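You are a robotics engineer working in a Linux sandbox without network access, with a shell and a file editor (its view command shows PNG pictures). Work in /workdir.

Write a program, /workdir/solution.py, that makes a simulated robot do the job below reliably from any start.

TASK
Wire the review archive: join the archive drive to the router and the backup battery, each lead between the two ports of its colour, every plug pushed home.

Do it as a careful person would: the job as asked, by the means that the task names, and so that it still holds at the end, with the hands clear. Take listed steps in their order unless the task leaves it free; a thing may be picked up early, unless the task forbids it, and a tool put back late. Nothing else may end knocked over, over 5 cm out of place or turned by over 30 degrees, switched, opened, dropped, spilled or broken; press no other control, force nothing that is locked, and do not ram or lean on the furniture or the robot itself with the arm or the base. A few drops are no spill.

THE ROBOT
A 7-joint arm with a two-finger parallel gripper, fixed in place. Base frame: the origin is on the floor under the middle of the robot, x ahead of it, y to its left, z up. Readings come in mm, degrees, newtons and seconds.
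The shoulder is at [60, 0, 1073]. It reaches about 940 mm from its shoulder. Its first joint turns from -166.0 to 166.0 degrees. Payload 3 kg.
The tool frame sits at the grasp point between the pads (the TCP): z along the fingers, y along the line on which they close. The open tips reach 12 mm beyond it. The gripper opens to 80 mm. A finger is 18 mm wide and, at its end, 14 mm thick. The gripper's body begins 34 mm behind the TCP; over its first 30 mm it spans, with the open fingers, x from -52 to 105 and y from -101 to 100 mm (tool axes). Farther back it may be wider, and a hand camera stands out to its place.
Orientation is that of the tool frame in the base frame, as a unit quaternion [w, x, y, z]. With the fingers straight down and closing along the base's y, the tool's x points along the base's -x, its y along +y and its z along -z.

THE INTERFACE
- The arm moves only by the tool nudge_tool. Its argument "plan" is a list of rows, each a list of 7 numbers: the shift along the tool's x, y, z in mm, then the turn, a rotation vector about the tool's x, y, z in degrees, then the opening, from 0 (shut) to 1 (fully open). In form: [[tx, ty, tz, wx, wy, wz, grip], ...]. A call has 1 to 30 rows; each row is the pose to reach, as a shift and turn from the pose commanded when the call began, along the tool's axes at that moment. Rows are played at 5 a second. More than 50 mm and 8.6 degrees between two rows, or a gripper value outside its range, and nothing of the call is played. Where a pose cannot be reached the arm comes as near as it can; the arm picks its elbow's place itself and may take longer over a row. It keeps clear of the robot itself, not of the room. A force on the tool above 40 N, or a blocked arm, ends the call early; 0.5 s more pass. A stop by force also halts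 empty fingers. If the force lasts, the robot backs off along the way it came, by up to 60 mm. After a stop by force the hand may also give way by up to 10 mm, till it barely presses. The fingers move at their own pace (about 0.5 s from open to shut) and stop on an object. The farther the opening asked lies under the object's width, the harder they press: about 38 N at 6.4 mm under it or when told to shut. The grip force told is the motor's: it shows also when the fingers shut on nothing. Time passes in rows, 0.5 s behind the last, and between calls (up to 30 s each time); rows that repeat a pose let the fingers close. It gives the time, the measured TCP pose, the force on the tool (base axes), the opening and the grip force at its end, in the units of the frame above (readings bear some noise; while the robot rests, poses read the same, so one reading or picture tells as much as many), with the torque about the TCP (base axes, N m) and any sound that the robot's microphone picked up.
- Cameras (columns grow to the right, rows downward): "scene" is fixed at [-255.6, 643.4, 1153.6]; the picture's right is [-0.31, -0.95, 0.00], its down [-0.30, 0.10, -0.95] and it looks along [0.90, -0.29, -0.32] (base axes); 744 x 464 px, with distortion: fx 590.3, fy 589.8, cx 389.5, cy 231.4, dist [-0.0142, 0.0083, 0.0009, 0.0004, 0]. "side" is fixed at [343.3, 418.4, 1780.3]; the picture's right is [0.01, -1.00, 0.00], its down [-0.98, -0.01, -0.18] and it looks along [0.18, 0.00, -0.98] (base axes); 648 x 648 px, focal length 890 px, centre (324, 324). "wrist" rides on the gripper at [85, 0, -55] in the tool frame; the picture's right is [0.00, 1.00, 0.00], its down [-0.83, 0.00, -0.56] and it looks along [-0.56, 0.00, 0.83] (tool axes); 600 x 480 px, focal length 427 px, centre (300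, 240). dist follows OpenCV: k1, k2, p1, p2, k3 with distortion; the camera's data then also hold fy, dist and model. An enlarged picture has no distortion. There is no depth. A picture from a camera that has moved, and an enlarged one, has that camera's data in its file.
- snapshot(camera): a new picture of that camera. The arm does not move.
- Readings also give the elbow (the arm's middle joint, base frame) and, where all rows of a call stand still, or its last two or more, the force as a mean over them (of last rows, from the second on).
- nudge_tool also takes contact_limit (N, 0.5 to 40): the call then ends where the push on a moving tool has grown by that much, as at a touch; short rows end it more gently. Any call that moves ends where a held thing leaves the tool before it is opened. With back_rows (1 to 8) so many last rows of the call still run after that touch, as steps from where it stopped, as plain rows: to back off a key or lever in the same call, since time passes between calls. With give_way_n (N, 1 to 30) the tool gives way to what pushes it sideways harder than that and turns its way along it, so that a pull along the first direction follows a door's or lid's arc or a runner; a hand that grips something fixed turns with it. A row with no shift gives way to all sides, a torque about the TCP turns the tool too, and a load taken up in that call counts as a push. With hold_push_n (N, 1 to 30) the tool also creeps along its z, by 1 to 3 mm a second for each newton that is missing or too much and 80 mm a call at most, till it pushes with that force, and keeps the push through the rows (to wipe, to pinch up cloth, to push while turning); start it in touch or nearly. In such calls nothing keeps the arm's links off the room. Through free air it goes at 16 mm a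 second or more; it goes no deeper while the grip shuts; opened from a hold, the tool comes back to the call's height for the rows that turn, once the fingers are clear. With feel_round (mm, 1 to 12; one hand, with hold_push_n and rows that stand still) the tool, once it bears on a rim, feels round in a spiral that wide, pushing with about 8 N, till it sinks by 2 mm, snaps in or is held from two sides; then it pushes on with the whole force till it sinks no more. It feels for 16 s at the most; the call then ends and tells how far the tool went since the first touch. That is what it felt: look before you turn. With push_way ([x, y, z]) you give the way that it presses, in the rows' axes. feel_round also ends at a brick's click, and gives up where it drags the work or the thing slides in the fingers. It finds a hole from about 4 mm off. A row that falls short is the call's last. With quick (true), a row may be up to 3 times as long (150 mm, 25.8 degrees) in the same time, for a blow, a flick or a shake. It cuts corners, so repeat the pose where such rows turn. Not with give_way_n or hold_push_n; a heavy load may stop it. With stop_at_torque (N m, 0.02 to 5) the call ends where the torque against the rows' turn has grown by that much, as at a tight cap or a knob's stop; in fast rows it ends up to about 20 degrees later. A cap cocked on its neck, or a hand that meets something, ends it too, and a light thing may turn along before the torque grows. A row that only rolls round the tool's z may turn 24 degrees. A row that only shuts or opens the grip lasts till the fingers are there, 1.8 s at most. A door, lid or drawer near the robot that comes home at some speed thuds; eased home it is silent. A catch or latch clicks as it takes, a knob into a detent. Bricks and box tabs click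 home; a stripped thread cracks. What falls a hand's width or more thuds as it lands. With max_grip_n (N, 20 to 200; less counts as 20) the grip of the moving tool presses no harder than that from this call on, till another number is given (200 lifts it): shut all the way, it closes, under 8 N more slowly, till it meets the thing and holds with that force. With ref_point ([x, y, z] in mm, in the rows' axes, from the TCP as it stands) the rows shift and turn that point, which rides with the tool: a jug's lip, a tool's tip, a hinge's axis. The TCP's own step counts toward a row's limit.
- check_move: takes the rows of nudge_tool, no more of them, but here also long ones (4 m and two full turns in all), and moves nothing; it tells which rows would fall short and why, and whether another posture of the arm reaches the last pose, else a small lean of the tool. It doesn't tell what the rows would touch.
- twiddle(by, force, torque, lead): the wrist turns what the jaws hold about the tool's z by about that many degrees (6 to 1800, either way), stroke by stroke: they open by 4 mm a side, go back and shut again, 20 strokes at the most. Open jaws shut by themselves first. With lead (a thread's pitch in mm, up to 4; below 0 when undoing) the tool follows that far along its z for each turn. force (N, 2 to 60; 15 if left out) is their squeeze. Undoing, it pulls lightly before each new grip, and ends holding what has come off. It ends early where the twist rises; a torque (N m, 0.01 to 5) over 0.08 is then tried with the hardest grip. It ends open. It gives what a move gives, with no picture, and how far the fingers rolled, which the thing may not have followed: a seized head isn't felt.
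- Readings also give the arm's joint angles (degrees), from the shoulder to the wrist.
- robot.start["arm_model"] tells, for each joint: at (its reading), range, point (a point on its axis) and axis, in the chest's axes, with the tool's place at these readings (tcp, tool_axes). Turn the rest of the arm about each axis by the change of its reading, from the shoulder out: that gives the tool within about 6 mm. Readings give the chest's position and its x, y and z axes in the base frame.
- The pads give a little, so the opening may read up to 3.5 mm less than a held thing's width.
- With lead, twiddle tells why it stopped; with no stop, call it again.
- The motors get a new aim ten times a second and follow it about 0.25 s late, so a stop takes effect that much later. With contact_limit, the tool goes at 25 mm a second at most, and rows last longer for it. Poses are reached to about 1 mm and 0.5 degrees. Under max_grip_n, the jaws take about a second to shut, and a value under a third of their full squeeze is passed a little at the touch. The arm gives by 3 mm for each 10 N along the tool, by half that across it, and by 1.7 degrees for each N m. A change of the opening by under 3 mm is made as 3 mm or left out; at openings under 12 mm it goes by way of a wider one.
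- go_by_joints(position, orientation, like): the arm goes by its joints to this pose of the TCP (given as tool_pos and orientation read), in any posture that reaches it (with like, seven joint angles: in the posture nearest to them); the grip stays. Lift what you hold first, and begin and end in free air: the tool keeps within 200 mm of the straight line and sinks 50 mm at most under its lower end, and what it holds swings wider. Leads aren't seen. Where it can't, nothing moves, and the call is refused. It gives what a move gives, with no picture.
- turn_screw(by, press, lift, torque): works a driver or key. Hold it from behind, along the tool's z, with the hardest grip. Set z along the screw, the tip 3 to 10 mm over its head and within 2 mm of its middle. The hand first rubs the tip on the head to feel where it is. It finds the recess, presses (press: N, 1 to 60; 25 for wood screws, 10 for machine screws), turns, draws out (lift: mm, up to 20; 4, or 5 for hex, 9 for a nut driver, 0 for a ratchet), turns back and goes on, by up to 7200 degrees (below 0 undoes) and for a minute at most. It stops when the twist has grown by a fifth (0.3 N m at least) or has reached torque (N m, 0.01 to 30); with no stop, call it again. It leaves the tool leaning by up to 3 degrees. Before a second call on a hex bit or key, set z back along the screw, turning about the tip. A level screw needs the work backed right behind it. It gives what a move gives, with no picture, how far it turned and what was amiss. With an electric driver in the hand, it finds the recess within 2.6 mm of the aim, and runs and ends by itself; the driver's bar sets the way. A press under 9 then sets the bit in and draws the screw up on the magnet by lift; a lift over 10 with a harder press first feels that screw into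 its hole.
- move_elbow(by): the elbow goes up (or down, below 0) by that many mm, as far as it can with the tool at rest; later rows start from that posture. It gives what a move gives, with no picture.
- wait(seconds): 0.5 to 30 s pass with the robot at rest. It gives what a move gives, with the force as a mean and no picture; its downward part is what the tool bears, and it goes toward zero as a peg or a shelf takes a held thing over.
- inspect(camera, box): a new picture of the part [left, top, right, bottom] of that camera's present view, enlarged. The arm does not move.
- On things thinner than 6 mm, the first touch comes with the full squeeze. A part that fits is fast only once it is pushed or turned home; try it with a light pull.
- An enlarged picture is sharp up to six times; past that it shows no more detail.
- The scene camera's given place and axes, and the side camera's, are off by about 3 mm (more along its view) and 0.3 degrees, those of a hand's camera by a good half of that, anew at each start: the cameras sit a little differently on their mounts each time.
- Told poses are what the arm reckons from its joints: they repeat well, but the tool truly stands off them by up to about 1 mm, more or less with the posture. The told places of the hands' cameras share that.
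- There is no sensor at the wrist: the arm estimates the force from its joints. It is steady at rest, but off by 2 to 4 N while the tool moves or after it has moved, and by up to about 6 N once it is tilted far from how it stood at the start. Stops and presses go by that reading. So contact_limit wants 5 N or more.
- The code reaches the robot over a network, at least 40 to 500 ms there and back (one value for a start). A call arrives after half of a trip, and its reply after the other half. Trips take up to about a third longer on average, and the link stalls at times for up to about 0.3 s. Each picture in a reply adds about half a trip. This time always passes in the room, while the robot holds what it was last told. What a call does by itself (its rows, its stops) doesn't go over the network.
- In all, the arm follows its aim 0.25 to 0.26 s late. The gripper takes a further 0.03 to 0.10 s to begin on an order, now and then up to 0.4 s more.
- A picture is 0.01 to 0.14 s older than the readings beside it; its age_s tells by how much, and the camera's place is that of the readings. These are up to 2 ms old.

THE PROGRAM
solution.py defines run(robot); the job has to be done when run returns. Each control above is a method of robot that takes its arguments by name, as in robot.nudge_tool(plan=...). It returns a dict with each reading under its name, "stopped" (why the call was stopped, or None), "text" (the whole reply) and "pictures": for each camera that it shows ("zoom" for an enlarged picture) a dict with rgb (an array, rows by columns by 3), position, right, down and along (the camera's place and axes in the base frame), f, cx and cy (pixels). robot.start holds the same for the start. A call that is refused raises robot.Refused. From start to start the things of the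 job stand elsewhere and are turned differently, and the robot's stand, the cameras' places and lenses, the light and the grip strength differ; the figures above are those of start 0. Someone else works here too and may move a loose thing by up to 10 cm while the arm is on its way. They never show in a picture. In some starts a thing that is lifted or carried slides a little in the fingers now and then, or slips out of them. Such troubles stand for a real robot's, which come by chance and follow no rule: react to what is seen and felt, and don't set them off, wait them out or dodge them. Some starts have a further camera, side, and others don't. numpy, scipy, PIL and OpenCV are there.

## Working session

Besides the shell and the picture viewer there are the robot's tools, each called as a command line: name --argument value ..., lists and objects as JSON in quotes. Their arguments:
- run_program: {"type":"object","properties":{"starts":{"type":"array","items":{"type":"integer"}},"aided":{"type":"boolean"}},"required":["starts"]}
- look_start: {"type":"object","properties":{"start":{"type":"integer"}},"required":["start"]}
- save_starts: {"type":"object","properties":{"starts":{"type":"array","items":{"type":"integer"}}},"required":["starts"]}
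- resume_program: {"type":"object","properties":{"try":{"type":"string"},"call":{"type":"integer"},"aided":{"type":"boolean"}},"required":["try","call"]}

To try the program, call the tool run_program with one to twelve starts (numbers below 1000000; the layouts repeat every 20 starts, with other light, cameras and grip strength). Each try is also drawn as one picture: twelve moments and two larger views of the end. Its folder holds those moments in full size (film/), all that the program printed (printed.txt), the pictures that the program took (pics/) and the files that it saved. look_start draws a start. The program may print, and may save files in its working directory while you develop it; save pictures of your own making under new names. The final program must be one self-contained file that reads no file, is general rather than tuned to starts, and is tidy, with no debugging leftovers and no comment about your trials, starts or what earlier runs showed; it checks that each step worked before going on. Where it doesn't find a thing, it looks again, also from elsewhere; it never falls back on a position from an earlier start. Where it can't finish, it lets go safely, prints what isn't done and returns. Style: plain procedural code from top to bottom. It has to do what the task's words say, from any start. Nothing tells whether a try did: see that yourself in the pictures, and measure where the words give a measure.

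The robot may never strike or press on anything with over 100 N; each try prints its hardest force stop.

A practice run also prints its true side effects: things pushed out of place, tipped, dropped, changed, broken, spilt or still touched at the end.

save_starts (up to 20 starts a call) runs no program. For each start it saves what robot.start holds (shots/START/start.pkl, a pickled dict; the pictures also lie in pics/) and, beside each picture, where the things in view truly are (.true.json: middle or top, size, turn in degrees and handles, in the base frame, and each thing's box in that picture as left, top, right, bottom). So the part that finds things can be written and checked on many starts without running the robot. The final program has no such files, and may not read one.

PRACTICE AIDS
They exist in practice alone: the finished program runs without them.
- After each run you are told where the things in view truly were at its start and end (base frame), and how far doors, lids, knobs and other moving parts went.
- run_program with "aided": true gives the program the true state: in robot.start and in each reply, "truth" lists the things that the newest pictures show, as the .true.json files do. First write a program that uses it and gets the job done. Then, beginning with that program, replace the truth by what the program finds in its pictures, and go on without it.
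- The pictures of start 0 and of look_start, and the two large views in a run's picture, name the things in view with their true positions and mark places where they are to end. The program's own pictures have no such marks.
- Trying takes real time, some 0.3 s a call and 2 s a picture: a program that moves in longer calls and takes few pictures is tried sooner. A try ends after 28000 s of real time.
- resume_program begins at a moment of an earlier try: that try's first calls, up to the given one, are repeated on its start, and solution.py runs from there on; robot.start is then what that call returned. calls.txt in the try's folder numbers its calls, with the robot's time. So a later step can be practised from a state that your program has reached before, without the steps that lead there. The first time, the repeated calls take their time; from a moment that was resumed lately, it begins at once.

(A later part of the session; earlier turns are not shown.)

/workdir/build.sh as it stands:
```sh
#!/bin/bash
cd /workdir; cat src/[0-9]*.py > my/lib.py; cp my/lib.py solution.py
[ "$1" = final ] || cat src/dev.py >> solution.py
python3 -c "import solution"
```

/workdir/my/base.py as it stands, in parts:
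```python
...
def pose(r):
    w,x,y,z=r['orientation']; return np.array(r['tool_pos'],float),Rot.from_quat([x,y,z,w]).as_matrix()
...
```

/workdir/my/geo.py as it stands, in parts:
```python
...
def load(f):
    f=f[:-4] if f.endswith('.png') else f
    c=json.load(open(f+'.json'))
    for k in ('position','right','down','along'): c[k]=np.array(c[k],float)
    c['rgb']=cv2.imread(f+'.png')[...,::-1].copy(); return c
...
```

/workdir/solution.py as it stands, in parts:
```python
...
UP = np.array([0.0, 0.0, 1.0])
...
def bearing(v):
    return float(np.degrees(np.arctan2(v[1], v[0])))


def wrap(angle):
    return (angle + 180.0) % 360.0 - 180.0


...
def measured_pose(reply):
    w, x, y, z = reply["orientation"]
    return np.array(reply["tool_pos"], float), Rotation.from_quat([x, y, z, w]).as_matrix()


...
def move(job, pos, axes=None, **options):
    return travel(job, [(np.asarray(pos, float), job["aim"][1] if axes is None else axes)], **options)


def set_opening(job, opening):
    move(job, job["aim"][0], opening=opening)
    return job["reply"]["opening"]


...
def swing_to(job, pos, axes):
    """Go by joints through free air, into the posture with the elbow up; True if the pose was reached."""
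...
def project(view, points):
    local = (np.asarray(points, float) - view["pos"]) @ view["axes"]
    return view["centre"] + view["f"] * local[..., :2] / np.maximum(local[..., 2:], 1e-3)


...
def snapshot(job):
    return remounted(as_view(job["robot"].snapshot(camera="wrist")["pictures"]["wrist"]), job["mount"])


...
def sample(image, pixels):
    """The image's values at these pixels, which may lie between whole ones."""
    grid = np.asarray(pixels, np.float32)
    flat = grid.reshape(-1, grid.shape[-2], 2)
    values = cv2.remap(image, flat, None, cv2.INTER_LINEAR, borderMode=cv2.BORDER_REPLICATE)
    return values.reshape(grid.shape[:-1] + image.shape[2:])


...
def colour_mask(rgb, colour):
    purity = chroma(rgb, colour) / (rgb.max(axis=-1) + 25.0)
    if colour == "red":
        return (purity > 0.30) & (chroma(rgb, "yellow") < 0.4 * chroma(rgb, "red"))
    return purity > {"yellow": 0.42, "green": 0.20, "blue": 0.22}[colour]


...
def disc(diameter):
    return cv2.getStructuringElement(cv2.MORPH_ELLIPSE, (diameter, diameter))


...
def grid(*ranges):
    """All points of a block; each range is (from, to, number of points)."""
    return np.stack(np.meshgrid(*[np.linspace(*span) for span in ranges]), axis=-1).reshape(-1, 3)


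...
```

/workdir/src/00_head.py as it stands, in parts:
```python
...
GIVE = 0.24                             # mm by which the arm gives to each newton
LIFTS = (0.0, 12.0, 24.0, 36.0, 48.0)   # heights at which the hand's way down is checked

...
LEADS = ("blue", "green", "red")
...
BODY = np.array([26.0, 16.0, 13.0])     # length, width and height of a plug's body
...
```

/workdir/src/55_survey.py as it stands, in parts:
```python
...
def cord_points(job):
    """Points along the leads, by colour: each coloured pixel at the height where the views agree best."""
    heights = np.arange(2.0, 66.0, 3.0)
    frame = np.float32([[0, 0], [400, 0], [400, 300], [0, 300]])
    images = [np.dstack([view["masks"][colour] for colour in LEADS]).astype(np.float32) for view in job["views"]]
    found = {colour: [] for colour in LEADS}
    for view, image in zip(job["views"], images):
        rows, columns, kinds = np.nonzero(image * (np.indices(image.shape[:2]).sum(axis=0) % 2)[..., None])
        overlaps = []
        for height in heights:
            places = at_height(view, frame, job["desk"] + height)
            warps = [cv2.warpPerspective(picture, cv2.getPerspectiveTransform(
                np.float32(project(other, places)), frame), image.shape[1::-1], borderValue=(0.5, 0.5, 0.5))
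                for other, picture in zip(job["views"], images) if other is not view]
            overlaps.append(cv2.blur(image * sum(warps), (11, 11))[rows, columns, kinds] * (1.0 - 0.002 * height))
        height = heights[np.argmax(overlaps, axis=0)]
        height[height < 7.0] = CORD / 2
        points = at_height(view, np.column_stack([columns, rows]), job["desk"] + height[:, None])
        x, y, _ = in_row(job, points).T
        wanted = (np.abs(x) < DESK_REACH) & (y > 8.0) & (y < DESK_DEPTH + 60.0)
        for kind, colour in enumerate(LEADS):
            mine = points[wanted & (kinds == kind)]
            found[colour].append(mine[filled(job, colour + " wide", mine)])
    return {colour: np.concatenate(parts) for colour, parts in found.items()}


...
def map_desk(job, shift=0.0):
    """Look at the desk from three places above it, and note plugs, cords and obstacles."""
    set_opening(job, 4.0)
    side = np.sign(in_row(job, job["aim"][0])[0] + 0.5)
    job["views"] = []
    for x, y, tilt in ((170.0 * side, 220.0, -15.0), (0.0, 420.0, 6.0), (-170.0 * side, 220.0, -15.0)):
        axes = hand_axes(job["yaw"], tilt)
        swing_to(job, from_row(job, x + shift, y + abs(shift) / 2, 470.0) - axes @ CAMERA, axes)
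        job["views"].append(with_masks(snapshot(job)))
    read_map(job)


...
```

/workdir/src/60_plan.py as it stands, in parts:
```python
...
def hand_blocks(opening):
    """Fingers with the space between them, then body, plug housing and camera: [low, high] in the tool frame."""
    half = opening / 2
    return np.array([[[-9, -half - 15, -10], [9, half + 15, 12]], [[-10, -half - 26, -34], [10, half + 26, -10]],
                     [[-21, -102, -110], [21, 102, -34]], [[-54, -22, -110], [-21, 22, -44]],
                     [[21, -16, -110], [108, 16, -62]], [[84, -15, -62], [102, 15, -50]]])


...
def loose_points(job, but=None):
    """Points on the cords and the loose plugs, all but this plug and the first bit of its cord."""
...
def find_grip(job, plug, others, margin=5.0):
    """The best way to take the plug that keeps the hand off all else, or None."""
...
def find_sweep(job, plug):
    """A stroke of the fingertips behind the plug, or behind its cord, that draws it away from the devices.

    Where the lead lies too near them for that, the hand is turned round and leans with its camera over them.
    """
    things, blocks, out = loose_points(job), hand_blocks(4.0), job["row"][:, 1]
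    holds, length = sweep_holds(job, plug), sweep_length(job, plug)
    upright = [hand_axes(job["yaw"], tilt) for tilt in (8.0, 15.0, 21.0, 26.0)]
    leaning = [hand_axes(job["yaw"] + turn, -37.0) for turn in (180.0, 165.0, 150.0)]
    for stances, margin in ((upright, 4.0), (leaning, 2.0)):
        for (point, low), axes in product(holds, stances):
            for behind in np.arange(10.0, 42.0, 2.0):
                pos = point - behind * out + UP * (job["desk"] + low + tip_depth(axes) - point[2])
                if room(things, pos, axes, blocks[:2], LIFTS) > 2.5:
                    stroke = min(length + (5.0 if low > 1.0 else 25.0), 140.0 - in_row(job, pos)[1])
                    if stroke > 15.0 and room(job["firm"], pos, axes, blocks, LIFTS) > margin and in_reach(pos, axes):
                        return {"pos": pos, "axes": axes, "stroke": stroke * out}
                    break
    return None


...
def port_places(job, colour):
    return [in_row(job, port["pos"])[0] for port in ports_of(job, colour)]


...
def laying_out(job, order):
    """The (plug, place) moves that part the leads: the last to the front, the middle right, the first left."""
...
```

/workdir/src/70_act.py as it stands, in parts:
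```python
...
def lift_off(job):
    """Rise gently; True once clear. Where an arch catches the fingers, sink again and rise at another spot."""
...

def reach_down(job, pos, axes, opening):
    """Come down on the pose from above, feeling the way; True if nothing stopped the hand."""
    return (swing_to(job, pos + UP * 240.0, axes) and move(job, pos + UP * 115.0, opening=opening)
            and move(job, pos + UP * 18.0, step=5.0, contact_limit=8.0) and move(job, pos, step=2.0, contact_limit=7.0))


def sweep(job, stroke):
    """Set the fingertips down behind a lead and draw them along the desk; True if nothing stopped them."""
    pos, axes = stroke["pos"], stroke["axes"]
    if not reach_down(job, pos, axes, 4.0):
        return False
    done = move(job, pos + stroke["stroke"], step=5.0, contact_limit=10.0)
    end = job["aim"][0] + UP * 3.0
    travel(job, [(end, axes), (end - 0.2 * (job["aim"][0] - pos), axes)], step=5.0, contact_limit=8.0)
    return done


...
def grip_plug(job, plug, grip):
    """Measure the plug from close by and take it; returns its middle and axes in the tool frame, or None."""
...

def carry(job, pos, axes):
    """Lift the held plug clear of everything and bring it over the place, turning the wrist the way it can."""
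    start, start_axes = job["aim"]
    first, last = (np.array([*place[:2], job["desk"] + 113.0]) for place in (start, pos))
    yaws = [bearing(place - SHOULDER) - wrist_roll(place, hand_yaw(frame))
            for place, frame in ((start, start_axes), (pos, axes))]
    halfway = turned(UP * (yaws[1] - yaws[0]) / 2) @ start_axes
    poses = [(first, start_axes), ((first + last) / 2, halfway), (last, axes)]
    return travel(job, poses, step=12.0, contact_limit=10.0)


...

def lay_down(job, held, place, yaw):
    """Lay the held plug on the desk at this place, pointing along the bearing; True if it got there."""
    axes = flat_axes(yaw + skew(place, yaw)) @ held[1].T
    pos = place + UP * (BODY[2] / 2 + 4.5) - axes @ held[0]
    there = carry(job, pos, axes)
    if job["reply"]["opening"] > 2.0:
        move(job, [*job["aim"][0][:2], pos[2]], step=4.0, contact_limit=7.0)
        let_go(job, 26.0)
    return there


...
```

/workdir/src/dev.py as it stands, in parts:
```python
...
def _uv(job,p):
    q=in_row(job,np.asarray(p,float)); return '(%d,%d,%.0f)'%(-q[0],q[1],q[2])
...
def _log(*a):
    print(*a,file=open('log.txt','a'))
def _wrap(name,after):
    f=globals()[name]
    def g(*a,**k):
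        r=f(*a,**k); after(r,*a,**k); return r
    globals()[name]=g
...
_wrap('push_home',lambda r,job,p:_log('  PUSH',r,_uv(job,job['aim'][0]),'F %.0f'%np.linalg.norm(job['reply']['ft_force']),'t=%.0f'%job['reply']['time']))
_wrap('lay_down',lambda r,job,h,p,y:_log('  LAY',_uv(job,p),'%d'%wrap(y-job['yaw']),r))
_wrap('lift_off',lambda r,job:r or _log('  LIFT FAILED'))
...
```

View /workdir/my/maps.png

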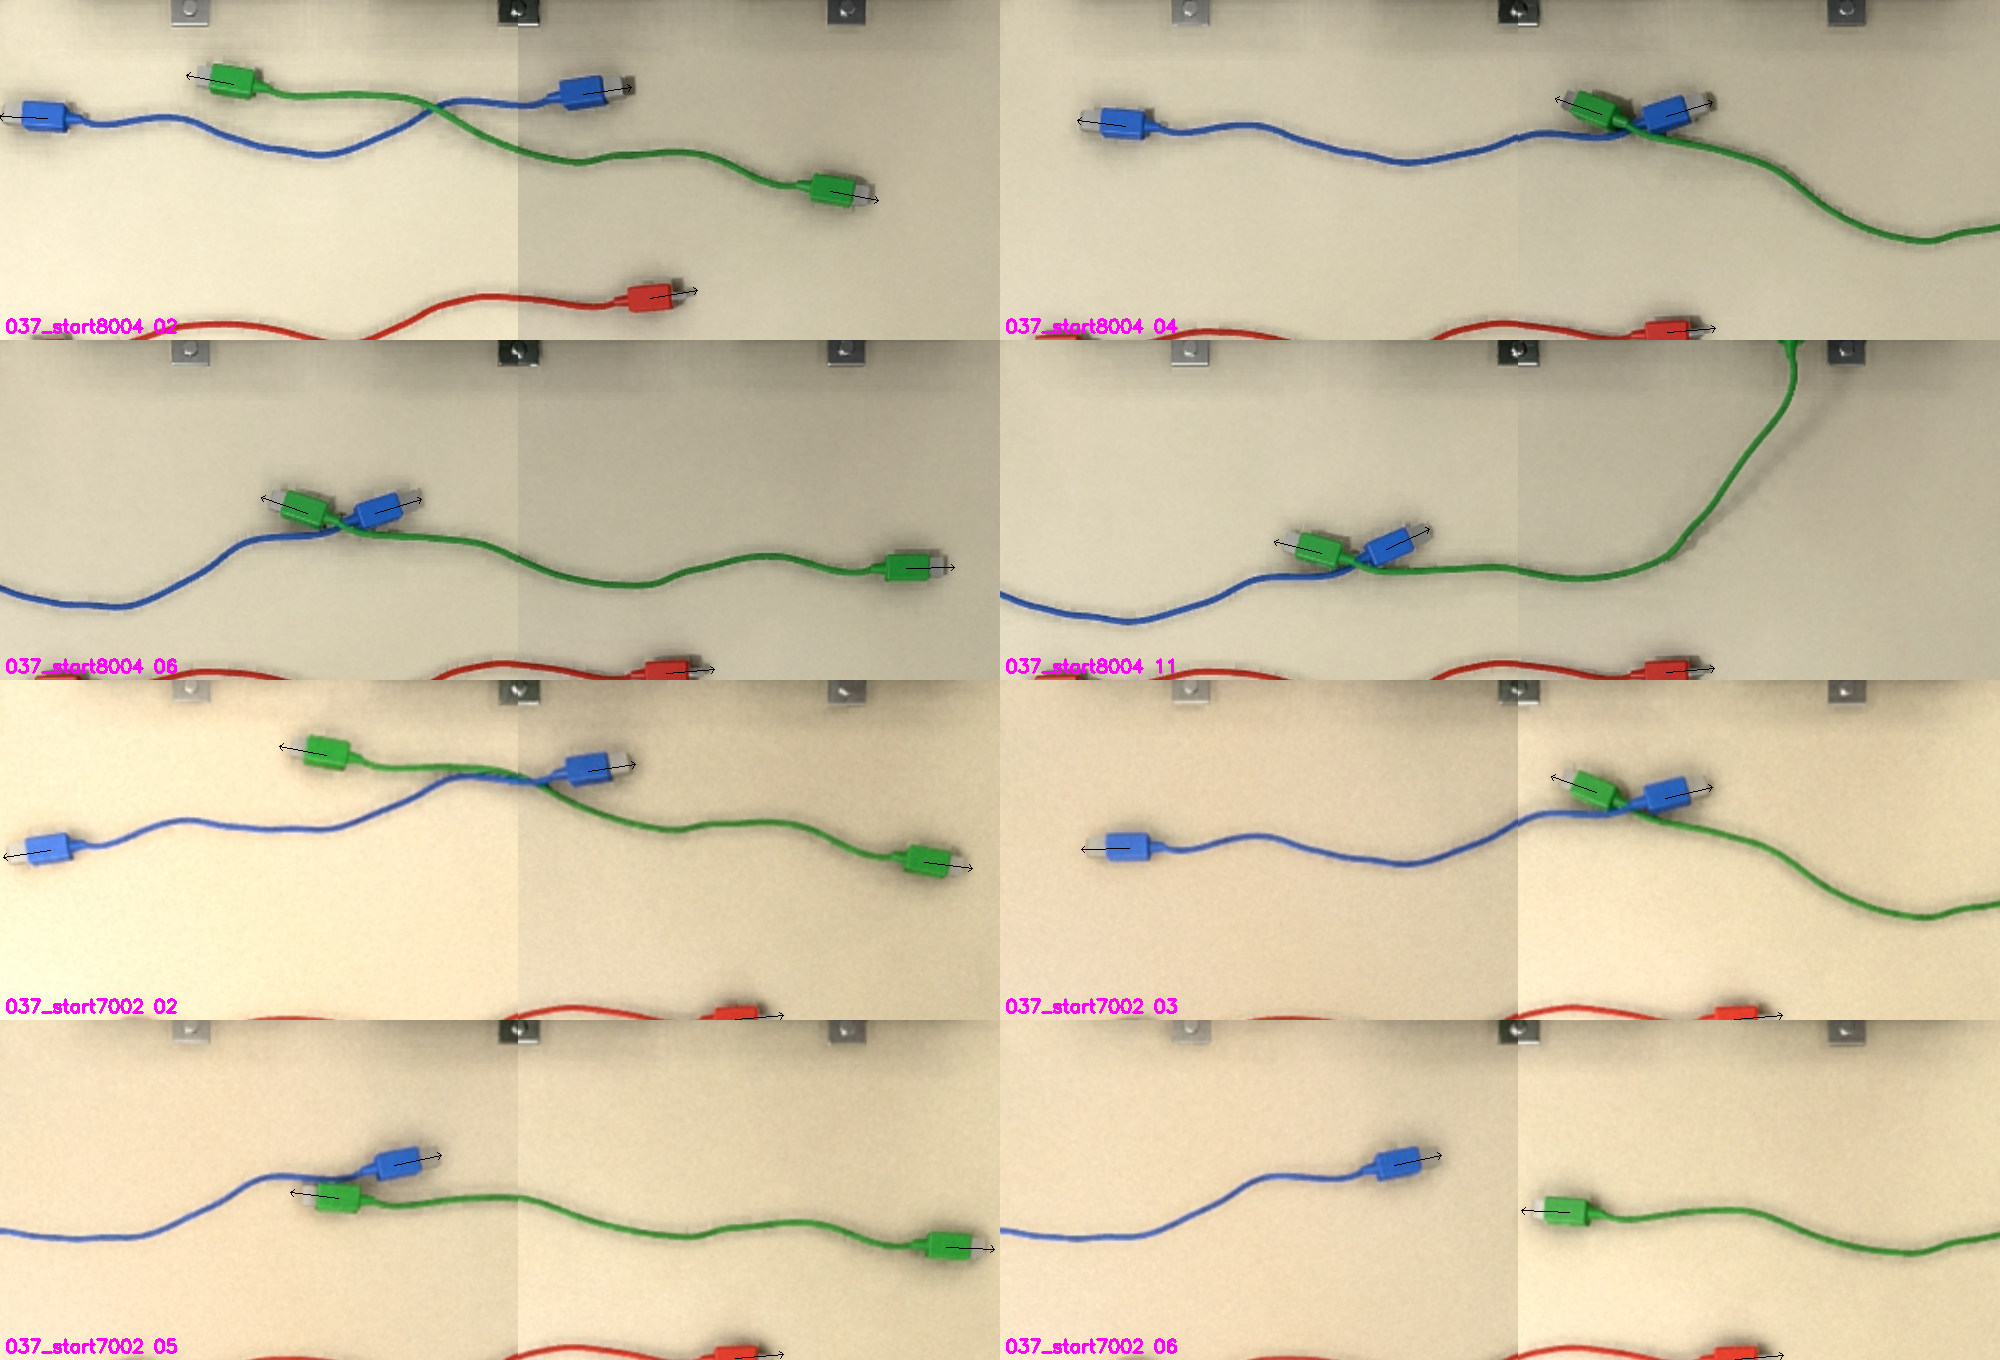

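```bash
cd /workdir && wc -l solution.py && cmp solution.py my/lib.py && echo clean-build-in-place; for s in 6004 8004 7004; do echo == $s; awk '$2>620 && $2<690' runs/037_start$s/calls.txt | tr '\n' ';' | cut -c1-900; echo; done; grep -A6 "^MAP 11" runs/037_start{6004,7004,8004}/log.txt | cut -c1-200
```

```text
1163 solution.py
clean-build-in-place
== 6004
260 621.1 s go_by_joints;261 621.5 s snapshot;262 624.5 s go_by_joints;263 624.9 s snapshot;264 627.6 s go_by_joints;265 628.0 s snapshot;266 633.0 s go_by_joints;267 634.5 s nudge_tool;268 634.9 s snapshot;269 639.5 s nudge_tool;270 640.0 s snapshot;271 642.3 s nudge_tool;272 645.3 s nudge_tool;273 646.5 s nudge_tool;274 656.5 s nudge_tool;275 658.3 s nudge_tool;276 658.7 s snapshot;277 659.3 s inspect;278 663.5 s nudge_tool;279 671.8 s nudge_tool;280 672.8 s nudge_tool;281 673.9 s nudge_tool;282 675.0 s nudge_tool;283 676.2 s nudge_tool;284 677.4 s nudge_tool;285 678.5 s nudge_tool;286 679.6 s nudge_tool;287 680.7 s nudge_tool;288 682.4 s nudge_tool;289 684.6 s nudge_tool;290 689.8 s nudge_tool;

== 8004
257 621.5 s nudge_tool;258 623.0 s nudge_tool;259 624.4 s nudge_tool;260 627.0 s go_by_joints;261 627.4 s snapshot;262 630.4 s go_by_joints;263 630.8 s snapshot;264 633.6 s go_by_joints;265 634.1 s snapshot;266 638.9 s go_by_joints;267 640.4 s nudge_tool;268 640.9 s snapshot;269 645.4 s nudge_tool;270 645.9 s snapshot;271 648.3 s nudge_tool;272 651.3 s nudge_tool;273 652.7 s nudge_tool;274 659.8 s nudge_tool;275 663.1 s nudge_tool;276 667.0 s nudge_tool;277 668.3 s nudge_tool;278 669.7 s nudge_tool;279 673.1 s go_by_joints;280 673.6 s snapshot;281 676.2 s go_by_joints;282 676.6 s snapshot;283 679.6 s go_by_joints;284 680.2 s snapshot;285 685.4 s go_by_joints;286 687.0 s nudge_tool;287 687.5 s snapshot;

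== 7004
276 625.9 s nudge_tool;277 627.6 s nudge_tool;278 628.0 s snapshot;279 628.5 s inspect;280 632.5 s nudge_tool;281 650.1 s nudge_tool;282 651.2 s nudge_tool;283 652.2 s nudge_tool;284 653.3 s nudge_tool;285 654.3 s nudge_tool;286 655.4 s nudge_tool;287 656.4 s nudge_tool;288 657.4 s nudge_tool;289 658.5 s nudge_tool;290 660.5 s nudge_tool;291 662.3 s nudge_tool;292 667.2 s nudge_tool;293 668.5 s nudge_tool;294 669.8 s nudge_tool;295 672.6 s go_by_joints;296 672.9 s snapshot;297 675.4 s go_by_joints;298 675.8 s snapshot;299 678.5 s go_by_joints;300 678.9 s snapshot;301 683.6 s go_by_joints;302 685.1 s nudge_tool;303 685.4 s snapshot;304 689.8 s nudge_tool;

runs/037_start6004/log.txt:MAP 11 t=628 b(-453,160,6)82 b(-119,136,6)-69 g(-160,139,6)74 r(-325,223,6)90 r(53,215,6)-89 | in: g0.3
runs/037_start6004/log.txt-     fit 2 [ 2.7 -0.4  0.2] [-2.   1.1 -2.4] 0.80
runs/037_start6004/log.txt-  GRIP g(-160,139,6)74 [15.0, 5.0, 6.0, 32.0] op 15.2 [-2.6 -0.  13.6] pitch 15.0
runs/037_start6004/log.txt-     ! (-40,41,113) t=658 F [-1.2, -0.1, -2.7] op 15.2 None ['heard: thud']
runs/037_start6004/log.txt-     fit 1 [-0.   0.3  2. ] [-2.8  4.6 -0.4] 0.91
runs/037_start6004/log.txt-  HELD [-3.1  0.3 11.6] pitch 19.6 op 15.2
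runs/037_start6004/log.txt-  ENTER True gap 3.8 off [ 0.5 -0.5]
--
runs/037_start7004/log.txt:MAP 11 t=598 b(-414,159,6)83 b(-79,137,6)-68 g(-120,140,6)71 r(-285,224,6)91 r(93,215,6)-84 | in: g0.3
runs/037_start7004/log.txt-     fit 2 [ 2.8  0.3 -0.2] [ 1.7 -0.5  2.4] 0.80
runs/037_start7004/log.txt-  GRIP g(-120,140,6)71 [15.0, 5.0, 6.0, 32.0] op 15.0 [-2.6  0.  13.6] pitch 15.0
runs/037_start7004/log.txt-     fit 1 [ 0.  -0.2  2.4] [-3.7  4.3 -0.7] 0.89
runs/037_start7004/log.txt-  HELD [-3.2 -0.2 11.2] pitch 19.3 op 15.0
runs/037_start7004/log.txt-  ENTER True gap 5.1 off [-0.3  1.5]
runs/037_start7004/log.txt-     ! (0,20,59) t=655 F [-11.5, -10.3, -7.6] op 15.0 None ['heard: snap']
--
runs/037_start8004/log.txt:MAP 11 t=634 b(-416,160,6)79 b(-82,138,6)-64 g(-123,140,6)75 r(-286,224,6)91 r(92,215,6)-84 | in: g1.2
runs/037_start8004/log.txt-     fit 2 [2.7 0.3 0.5] [-1.1  1.3 -1.9] 0.80
runs/037_start8004/log.txt-  GRIP g(-123,140,6)75 [15.0, 5.0, 6.0, 32.0] op 15.2 [-2.6  0.  13.6] pitch 15.0
runs/037_start8004/log.txt-     ! (-75,105,114) t=660 F [-0.2, -0.4, 3.5] op 0.0 stopped in row 14: the held thing left the tool; the command ['heard: thud']
runs/037_start8004/log.txt-  LAY (-123,140,0) 75 True
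runs/037_start8004/log.txt-MAP 12 t=680 b(-416,160,6)83 b(-81,139,6)-68 g(-95,107,6)63 r(93,215,6)-88 r(-285,224,6)91 | in: g-1.1
runs/037_start8004/log.txt-     fit 2 [ 1.5  0.3 -0.6] [-0.  -1.3  1.3] 0.87
```

```bash
cd /workdir && python3 - <<'E'
import cv2,numpy as np,os
rows=[]
for s,ns in ((6004,(268,270,276)),(8004,(268,270,282))):
    ims=[]
    for n in ns:
        im=cv2.imread(f'runs/037_start{s}/pics/{n:03d}_wrist.png'); cv2.putText(im,f'{s} {n}',(5,470),0,0.7,(255,0,255),2); ims.append(im)
    rows.append(np.hstack(ims))
cv2.imwrite('my/hook.png',np.vstack(rows))
E
```

```text
[ WARN:0@0.011] global loadsave.cpp:275 findDecoder imread_('runs/037_start6004/pics/268_wrist.png'): can't open/read file: check file path/integrity
[ WARN:0@0.022] global loadsave.cpp:275 findDecoder imread_('runs/037_start6004/pics/276_wrist.png'): can't open/read file: check file path/integrity
Traceback (most recent call last):
  File "<stdin>", line 7, in <module>
ValueError: all the input arrays must have same number of dimensions, but the array at index 0 has 1 dimension(s) and the array at index 1 has 3 dimension(s)
```

View /workdir/my/hook.png

```text
The path /workdir/my/hook.png does not exist. Please provide a valid path.
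```

```bash
cd /workdir && for s in 6004 8004; do ls runs/037_start$s/pics | grep png | awk -F_ '$1>255 && $1<292' | tr '\n' ' '; echo; done
```

```text
270_wrist.png 272_wrist.png 274_wrist.png 278_wrist.png 280_wrist.png 286_wrist.png 287_zoom.png 
257_wrist.png 272_wrist.png 275_wrist.png 277_wrist.png 280_wrist.png 282_wrist.png 289_wrist.png 290_zoom.png 
```

```bash
cd /workdir && python3 - <<'E'
import cv2,numpy as np,os
rows=[]
for s,ns in ((6004,(278,280,286)),(8004,(280,282,275))):
    ims=[]
    for n in ns:
        im=cv2.imread(f'runs/037_start{s}/pics/{n:03d}_wrist.png'); cv2.putText(im,f'{s} {n}',(5,470),0,0.7,(255,0,255),2); ims.append(im)
    rows.append(np.hstack(ims))
cv2.imwrite('my/hook.png',np.vstack(rows))
E
```

```text
(no output)
```

View /workdir/my/hook.png

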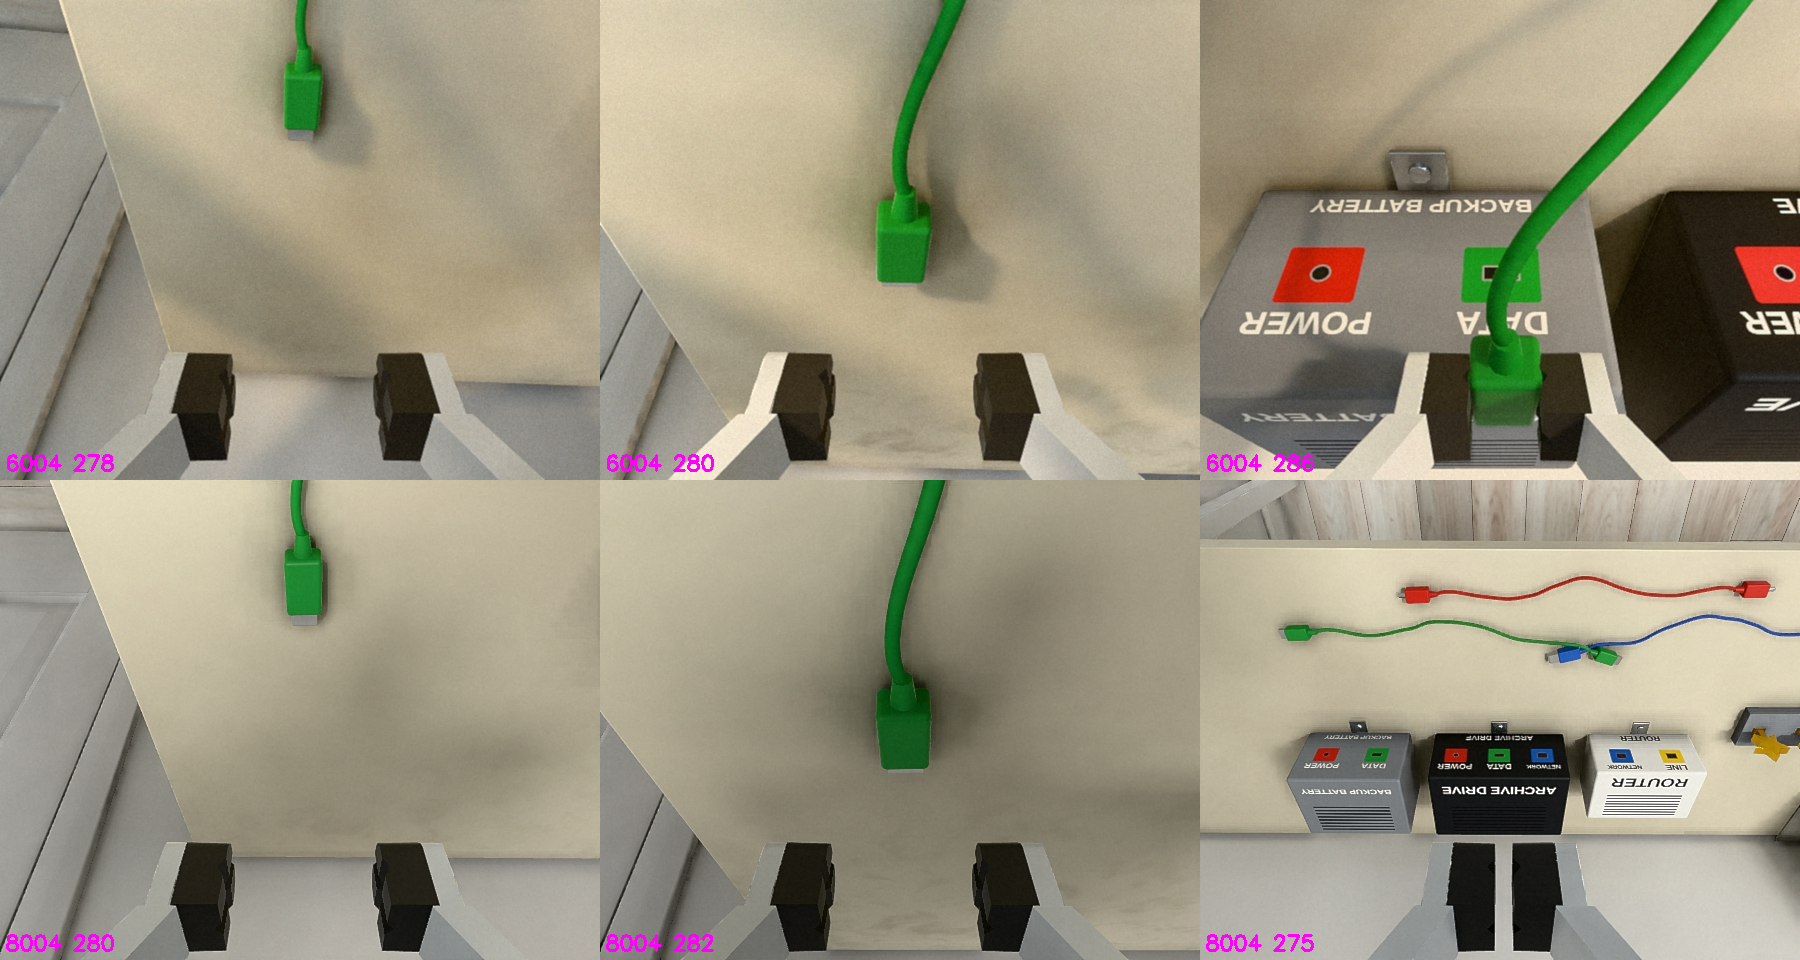

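```bash
cd /workdir && python3 - <<'E'
import cv2,numpy as np,os,glob
rows=[]
for s in (6004,8004):
    calls=[l.split() for l in open(f'runs/037_start{s}/calls.txt')]
    shots=[int(c[0]) for c in calls if c[-1] in('snapshot','inspect')]
    pics=[p for p in sorted(glob.glob(f'runs/037_start{s}/pics/*.png')) if not os.path.basename(p).startswith('000')]
    m=dict(zip(shots,pics))
    ims=[]
    for n in (268,270,276 if s==6004 else 282):
        im=cv2.imread(m[n]); cv2.putText(im,f'{s} call {n}',(5,470),0,0.7,(255,0,255),2); ims.append(im)
    rows.append(np.hstack(ims))
cv2.imwrite('my/hook.png',np.vstack(rows))
E
```

```text
(no output)
```

View /workdir/my/hook.png

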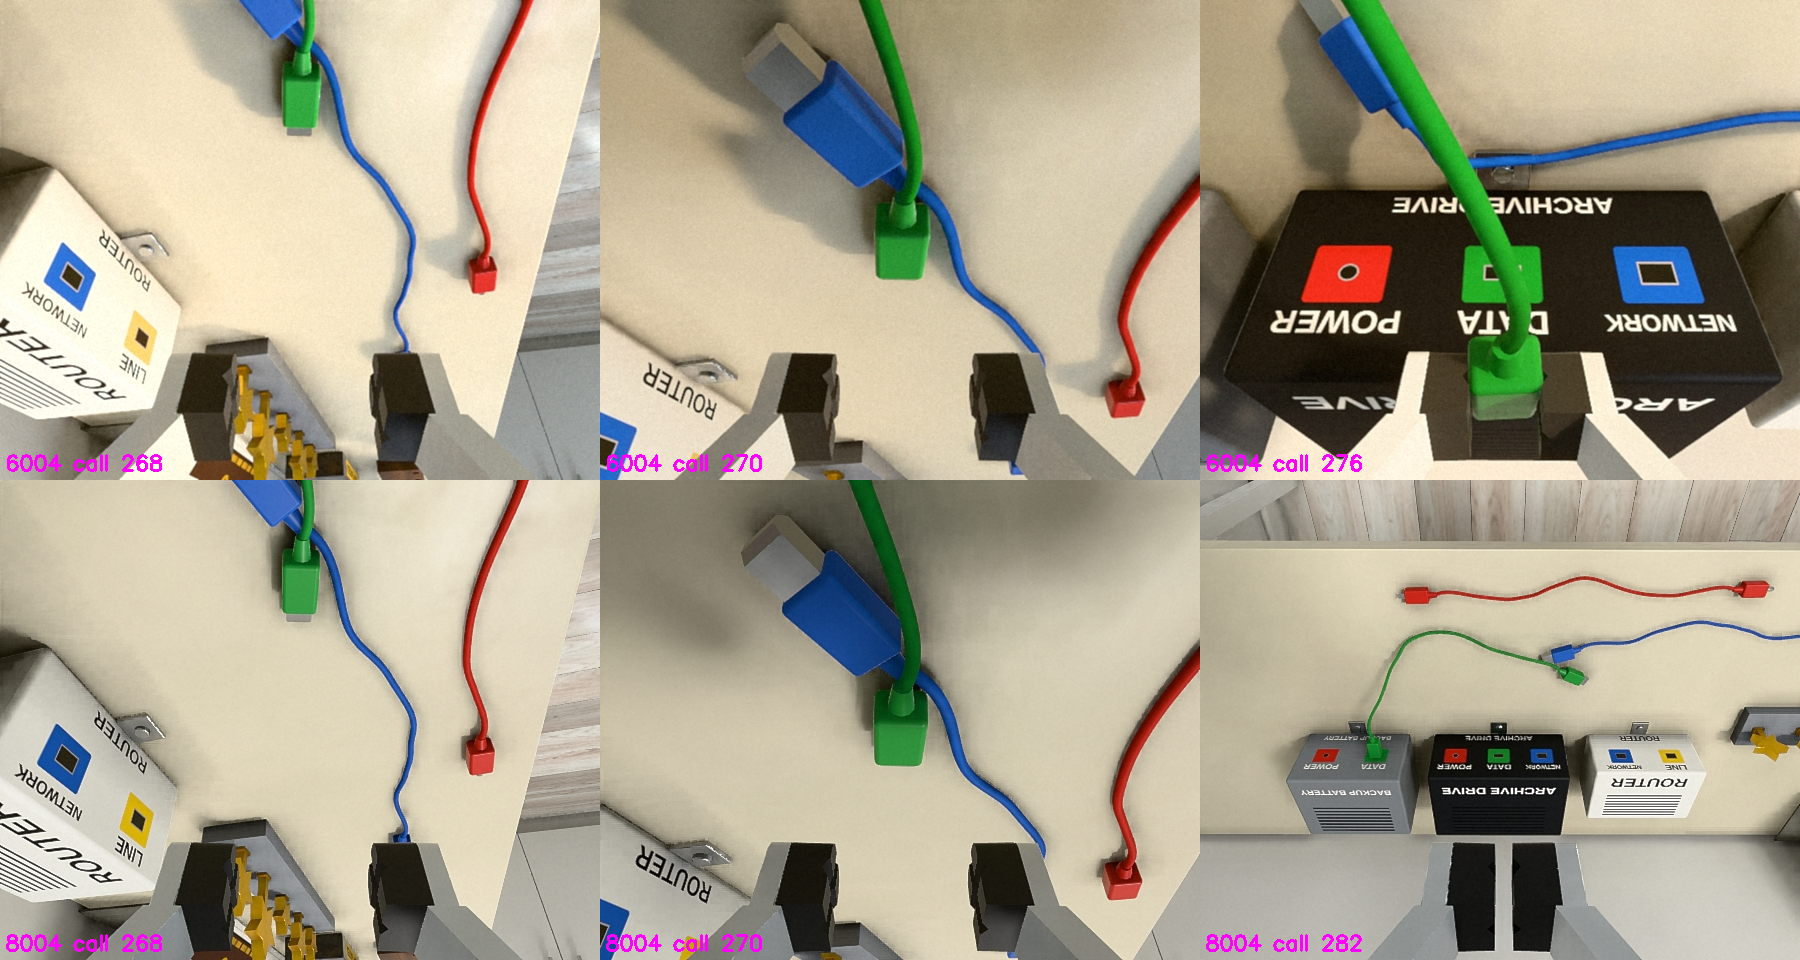

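```bash
cd /workdir && ./build.sh final && cat >> solution.py <<'E'


def run(robot):
    import re
    job = {"robot": robot, "aim": measured_pose(robot.start), "reply": robot.start, "grip": 0.05, "sounds": set()}
    home, axes = job["aim"]
    rng = np.random.default_rng(1)
    for step in (1.0, 0.5, 2.0):
        hard, zs = [], []
        for k in range(40):
            spot = home + [rng.uniform(-8, 8), rng.uniform(-8, 8), rng.uniform(-1, 1)]
            move(job, spot, axes)
            move(job, spot - UP * 20.0, step=step, contact_limit=6.0)
            s = job["reply"]["stopped"] or ""
            zs.append(job["reply"]["tool_pos"][2])
            if "passed its limit" in s:
                hard.append(re.search(r"at (\d+) N", s).group(1))
            move(job, job["aim"][0] + UP * 5.0)
        print("step", step, "hard", hard, "z %.2f +- %.2f" % (np.mean(zs), np.std(zs)), min(zs), max(zs), s[:200])
E
grep -il "196 N" runs/007*/printed.txt runs/007*/log.txt 2>/dev/null; ls -d runs/007*; grep -h "passed its limit" runs/007*/printed.txt runs/007*/log.txt 2>/dev/null | cut -c1-240 | head
```

```text
runs/007_start0/printed.txt
runs/007_start0
touch 10.3 [566.0, 473.6, 769.3] F [-1.1, 3.3, 0.0] 0.0 ['stopped in row 5: the force on the tool passed its limit at 196 N (the readings are from a']
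```

resume_program --try "037_start7002" --call 47

```text
start 7002: the program ran to its end; ended at 547 s after 360 calls; force stops 4, the hardest at 40 N; side effects: none; picture: runs/039_start7002/film.png
truly, at the start (base frame, mm): blue lead middle [272.0, 490.0, 743.0]; blue plug middle [134.0, 593.0, 746.0], turned 54.0 degrees; blue plug middle [412.0, 388.0, 747.0], turned -126.0 degrees; green lead middle [411.0, 358.0, 743.0]; green plug middle [300.0, 513.0, 746.0], turned 35.0 degrees; green plug middle [519.0, 201.0, 746.0], turned -145.0 degrees; red lead middle [228.0, 346.0, 743.0]; red plug middle [87.0, 475.0, 746.0], turned 47.0 degrees; red plug middle [366.0, 215.0, 746.0], turned -133.0 degrees
truly, at the end (base frame, mm): blue lead middle [272.0, 490.0, 743.0]; blue plug middle [134.0, 593.0, 746.0], turned 54.0 degrees; blue plug middle [412.0, 388.0, 747.0], turned -126.0 degrees; green lead middle [411.0, 358.0, 743.0]; green plug middle [300.0, 513.0, 746.0], turned 35.0 degrees; green plug middle [519.0, 201.0, 746.0], turned -145.0 degrees; red lead middle [228.0, 346.0, 743.0]; red plug middle [87.0, 475.0, 746.0], turned 47.0 degrees; red plug middle [366.0, 215.0, 746.0], turned -133.0 degrees; medium star middle [151.0, 712.0, 779.0], turned -45.0 degrees; large star middle [107.0, 756.0, 790.0], turned -45.0 degrees
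step 1.0 hard ['40'] z 754.00 +- 0.09 753.8 754.2 stopped in row 8: the force on the tool changed by as much as was asked; the commanded pose now lies on the row's line, as far along as the tool got
step 0.5 hard ['40'] z 754.01 +- 0.11 753.8 754.3 stopped in row 14: the force on the tool changed by as much as was asked; the commanded pose now lies on the row's line, as far along as the tool got
step 2.0 hard ['40', '40'] z 754.01 +- 0.19 753.7 754.8 stopped in row 4: the force on the tool changed by as much as was asked; the commanded pose now lies on the row's line, as far along as the tool got
```

```bash
cd /workdir && ./build.sh final && wc -l solution.py
```

```text
1163 solution.py
```

```bash
cd /workdir && cut -c1-220 runs/007_start0/printed.txt | head -40; echo; grep -n "touch" runs/007_start0/solution.py | head; sed -n '/^def run/,$p' runs/007_start0/solution.py | tail -45
```

```text
near 8.4 [565.4, 473.3, 772.5] F [1.0, 2.5, 0.0] 0.0 []
touch 10.3 [566.0, 473.6, 769.3] F [-1.1, 3.3, 0.0] 0.0 ['stopped in row 5: the force on the tool passed its limit at 196 N (the readings are from a']
press 11.8 [565.9, 473.5, 760.4] F [1.3, 1.9, 0.5] 0.0 ['mean force: [0.6, 2.96, 0.52]']
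drag 15.6 [518.2, 426.3, 755.5] F [3.9, 7.1, 7.6] 0.0 []
[([503.0, 409.0, 749.0], 68.0, 88, [740.0, 758.0]), ([807.0, 183.0, 746.0], -136.0, 90, [740.0, 753.0])]
[([502.0, 407.0, 749.0], 66.0, 88, [740.0, 758.0]), ([806.0, 183.0, 746.0], -136.0, 90, [740.0, 753.0])]
 17.5 [515.6, 423.9, 810.3] F [-0.6, 1.1, 0.8] 0.0 []
near 27.9 [383.2, 677.8, 773.2] F [0.3, 1.8, -0.6] 0.0 []
touch 30.3 [383.1, 677.6, 768.2] F [-0.2, 2.7, 0.9] 0.0 ['stopped in row 7: the force on the tool changed by as much as was asked; the commanded pos']
press 31.8 [383.2, 677.6, 768.2] F [-0.9, 1.0, 5.6] 0.0 ['mean force: [-0.77, 1.29, 4.54]']
drag 36.3 [324.5, 617.6, 755.6] F [1.0, 3.9, 3.2] 0.0 []
[([399.0, 664.0, 746.0], 14.0, 90, [740.0, 753.0]), ([558.0, 368.0, 747.0], -133.0, 90, [740.0, 753.0])]
[([399.0, 664.0, 746.0], 14.0, 90, [740.0, 753.0]), ([558.0, 368.0, 747.0], -133.0, 90, [740.0, 753.0])]
 38.1 [323.3, 616.6, 813.3] F [-0.7, 2.1, 0.6] 0.0 []
 43.1 [367.4, 481.4, 1148.4] F [0.0, 2.1, 0.7] 0.0 []
[{'name': 'blue lead', 'centre': [458.0, 505.0, 743.0], 'corners': [[404.0, 642.0, 746.0], [542.0, 383.0, 746.0], [542.0, 383.0, 746.0], [404.0, 642.0, 746.0]], 'top_z': 746.0}, {'name': 'blue plug', 'centre': [399.0, 66
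 46.2 [579.4, 269.5, 1148.2] F [0.8, 1.1, 2.6] 0.0 []
[{'name': 'blue lead', 'centre': [458.0, 505.0, 743.0], 'corners': [[404.0, 642.0, 746.0], [542.0, 383.0, 746.0], [542.0, 383.0, 746.0], [404.0, 642.0, 746.0]], 'top_z': 746.0}, {'name': 'blue plug', 'centre': [399.0, 66

235:        move(job,p-UP*6,contact_limit=6,step=1.5);say(job,'touch')
def run(robot):
    np.set_printoptions(precision=2,suppress=True,linewidth=170)
    job={"robot":robot,"aim":measured_pose(robot.start),"reply":robot.start,"grip":1.0,"mount":np.zeros(6)}
    n=level(45)
    for name,c,yaw,far,force in (('green plug',[564,472],45,70,7),('blue plug',[382,676],42,85,5)):
        axes=hand_axes(yaw,30)
        edge=axes@[9,0,12]
        p=np.array([*c,753.])-edge
        swing_to(job,p+UP*130-n*30,axes)
        move(job,p+UP*60,opening=0);snapshot(job)
        move(job,p+UP*5,contact_limit=8,step=5);say(job,'near')
        if job['reply']['stopped']: rise(job,900);continue
        move(job,p-UP*6,contact_limit=6,step=1.5);say(job,'touch')
        way=(axes.T@-UP).tolist()
        job['reply']=robot.nudge_tool(plan=[[0,0,0,0,0,0,0]]*3,hold_push_n=force,push_way=way);say(job,'press')
        snapshot(job)
        move(job,job['aim'][0]-n*far,step=6,hold_push_n=force,push_way=way);say(job,'drag')
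        print(truth(robot.snapshot(camera='wrist'),name))
        move(job,job['aim'][0]+UP*60);print(truth(robot.snapshot(camera='wrist'),name));say(job)
        rise(job,900)
    axes=hand_axes(45,-12)
    for du in (-150,150):
        swing_to(job,np.array([600,501,1220])-n*250+level(-45)*du-axes@[85,0,-55],axes);say(job);print(robot.snapshot(camera='wrist')['truth'])
```

```bash
cd /workdir && python3 - <<'E'
import glob,re,numpy as np
n=0
for d in sorted(glob.glob('runs/03[2-7]_start*')):
    try: L=open(d+'/log.txt').read().split('\n')
    except: continue
    n+=1
    maps=[(i,l) for i,l in enumerate(L) if l.startswith('MAP')]
    def P(l): return [(m[0],np.array([int(m[1]),int(m[2])])) for m in re.findall(r'([rgb])\((-?\d+),(-?\d+),',l.split('|')[0])]
    for (i,a),(j,b) in zip(maps,maps[1:]):
        acts=' '.join(x.strip()[:34] for x in L[i+1:j] if x.strip()[:4] in('GRIP','SWEE','#TUG'))
        cols=set(re.findall(r'GRIP ([rgb])',acts))
        failed=any(x.strip().startswith('GRIP') and x.endswith('None') for x in L[i+1:j])
        for c,p in P(a):
            if (c in cols and not failed): continue
            q=[np.linalg.norm(p-pp) for cc,pp in P(b) if cc==c]
            if q and min(q)>25 and ('SWEEP' not in acts) and d[-2:] not in('02','04','24','42'):
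                print(d[5:],a[:7],c,p,'moved %.0f'%min(q),'|',acts,'FAILED' if failed else '')
    for k,l in enumerate(L):
        if l.strip().startswith('!') and 'changed by' in l and k>maps[1][0]: print('   stop',d[5:],l.strip()[:60],'| next:',L[k+1].strip()[:50])
print(n)
E
```

```text
032_start3010 MAP 7 t g [370 156] moved 38 | GRIP b(-259,124,6)90 [15.0, 2.2, 6 
032_start3010 MAP 7 t g [ -6 137] moved 43 | GRIP b(-259,124,6)90 [15.0, 2.2, 6 
   stop 033_start3011 ! (-279,121,14) t=147 F [2.1, -1.5, 3.0] op 34.1 stopped in  | next: GRIP r(-283,119,6)79 [15.0, 2.2, 6.0, 34.0] op 34.
034_start3016 MAP 19  g [292  80] moved 32 | #TUG (156,132,13) to (91,200,80) F 
   stop 034_start3016 ! (132,156,81) t=860 F [6.1, 1.2, -1.2] op 2.7 stopped in ro | next: #TUG (156,132,13) to (91,200,80) False
   stop 034_start3016 ! (133,154,81) t=869 F [5.5, 6.0, -2.5] op 21.1 stopped in r | next: MAP 20 t=889 g(266,99,6)-61 | in: b-2.9 b1.3 g1.7 
   stop 034_start3018 ! (-165,51,16) t=254 F [-1.6, -0.4, 2.1] op 3.8 stopped in r | next: SWEEP (-165,24,15) tilt 37 to (-165,123,15) False
   stop 035_start3018 ! (-85,162,14) t=168 F [0.6, 1.3, 3.0] op 33.9 stopped in ro | next: GRIP r(-95,161,6)90 [15.0, 2.2, 6.0, 34.0] op 33.9
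036_start6010 MAP 7 t g [ 34 138] moved 71 | GRIP b(-219,126,7)90 [15.0, 2.2, 6 
036_start6010 MAP 7 t g [411 154] moved 68 | GRIP b(-219,126,7)90 [15.0, 2.2, 6 
   stop 037_start6004 ! (-252,105,16) t=230 F [1.2, -1.4, -2.0] op 4.3 stopped in  | next: SWEEP (-253,66,15) tilt 26 to (-253,123,15) False
57
```

```bash
cd /workdir && cp -r src src_v037 && python3 - <<'E'
import re
p='src/70_act.py';s=open(p).read()
s=s.replace('''def reach_down(job, pos, axes, opening):
    """Come down on the pose from above, feeling the way; True if nothing stopped the hand."""
    return (swing_to(job, pos + UP * 240.0, axes) and move(job, pos + UP * 115.0, opening=opening)
            and move(job, pos + UP * 18.0, step=5.0, contact_limit=8.0) and move(job, pos, step=2.0, contact_limit=7.0))
''','''def plug_below(job, pos, axes):
    """Whether a plug shows on the desk where the shut fingers would come down in this pose."""
    view = snapshot(job)
    coloured = np.max([colour_mask(view["rgb"], colour) for colour in LEADS], axis=0).astype(np.uint8)
    tips = pos + grid((-9, 9, 5), (-14, 14, 7), (12, 12, 1)) @ axes.T
    tips[:, 2] = job["desk"] + BODY[2]
    return sample(cv2.morphologyEx(coloured, cv2.MORPH_OPEN, disc(21)), project(view, tips)).mean() > 0.15


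def reach_down(job, pos, axes, opening):
    """Come down on the pose from above, feeling the way; True if nothing stopped the hand or lay under it."""
    if not (swing_to(job, pos + UP * 240.0, axes) and move(job, pos + UP * 115.0, opening=opening)):
        return False
    if opening <= SHUT and plug_below(job, pos, axes):
        return False
    return move(job, pos + UP * 18.0, step=5.0, contact_limit=8.0) and move(job, pos, step=2.0, contact_limit=7.0)
''')
s=s.replace("reach_down(job, pos, axes, 4.0)","reach_down(job, pos, axes, SHUT)")
s=s.replace("def carry(job, pos, axes):","def carry(job, pos, axes, height=CARRY_HEIGHT):").replace('job["desk"] + 113.0','job["desk"] + height')
s=s.replace("def lay_down(job, held, place, yaw):","def lay_down(job, held, place, yaw, height=CARRY_HEIGHT):").replace("there = carry(job, pos, axes)","there = carry(job, pos, axes, height)")
open(p,'w').write(s)
p='src/00_head.py';s=open(p).read()
s=s.replace('''LIFTS = (0.0''','''SHUT = 4.0                              # the opening at which the fingers work as one
CARRY_HEIGHT = 113.0                    # the TCP's height over the desk while it carries a plug
LIFTS = (0.0''')
open(p,'w').write(s)
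p='src/55_survey.py';s=open(p).read()
s=s.replace("set_opening(job, 4.0)","set_opening(job, SHUT)").replace("axes, 4.0)","axes, SHUT)")
open(p,'w').write(s)
p='src/60_plan.py';s=open(p).read()
s=s.replace("hand_blocks(4.0)","hand_blocks(SHUT)")
open(p,'w').write(s)
p='src/dev.py';s=open(p).read()
s=s.replace("lambda r,job,h,p,y:_log('  LAY',_uv(job,p),'%d'%wrap(y-job['yaw']),r)","lambda r,job,h,p,y,*a:_log('  LAY',_uv(job,p),'%d'%wrap(y-job['yaw']),*a,r)")
s+="_wrap('plug_below',lambda r,job,p,a:r and _log('  #BELOW',_uv(job,p)))\n"
open(p,'w').write(s)
E
awk '$2>310 && $2<322' runs/037_start8004/calls.txt
cat > my/hooktest.sh <<'E'
#!/bin/bash
# hooktest.sh MAPFILE COLOUR HEIGHT
cd /workdir; ./build.sh
cat >> solution.py <<F
def run(robot):
    job=_pk.load(open('/workdir/$1','rb'));job.update({'robot':robot,'reply':robot.start,'aim':measured_pose(robot.start),'grip':0.05,'tries':Counter(),'misses':Counter(),'sounds':set()})
    map_desk(job)
    order = sorted(LEADS, key=lambda colour: -np.mean(port_places(job, colour)))
    for plug,mate,place in laying_out(job,order):
        if plug['colour']=='$2':
            held=grip_plug(job,plug,find_grip(job,plug,loose_points(job,but=plug)))
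            lay_down(job,held,place,bearing(place-mate['pos']),$3)
            break
    lift_off(job);map_desk(job)
    print(open('log.txt').read())
F
E
chmod +x my/hooktest.sh; my/hooktest.sh runs/037_start8004/map06.pkl green 200.0
```

```text
136 310.8 s go_by_joints
137 311.3 s snapshot
138 314.1 s go_by_joints
139 314.5 s snapshot
140 317.4 s go_by_joints
141 317.9 s snapshot
```

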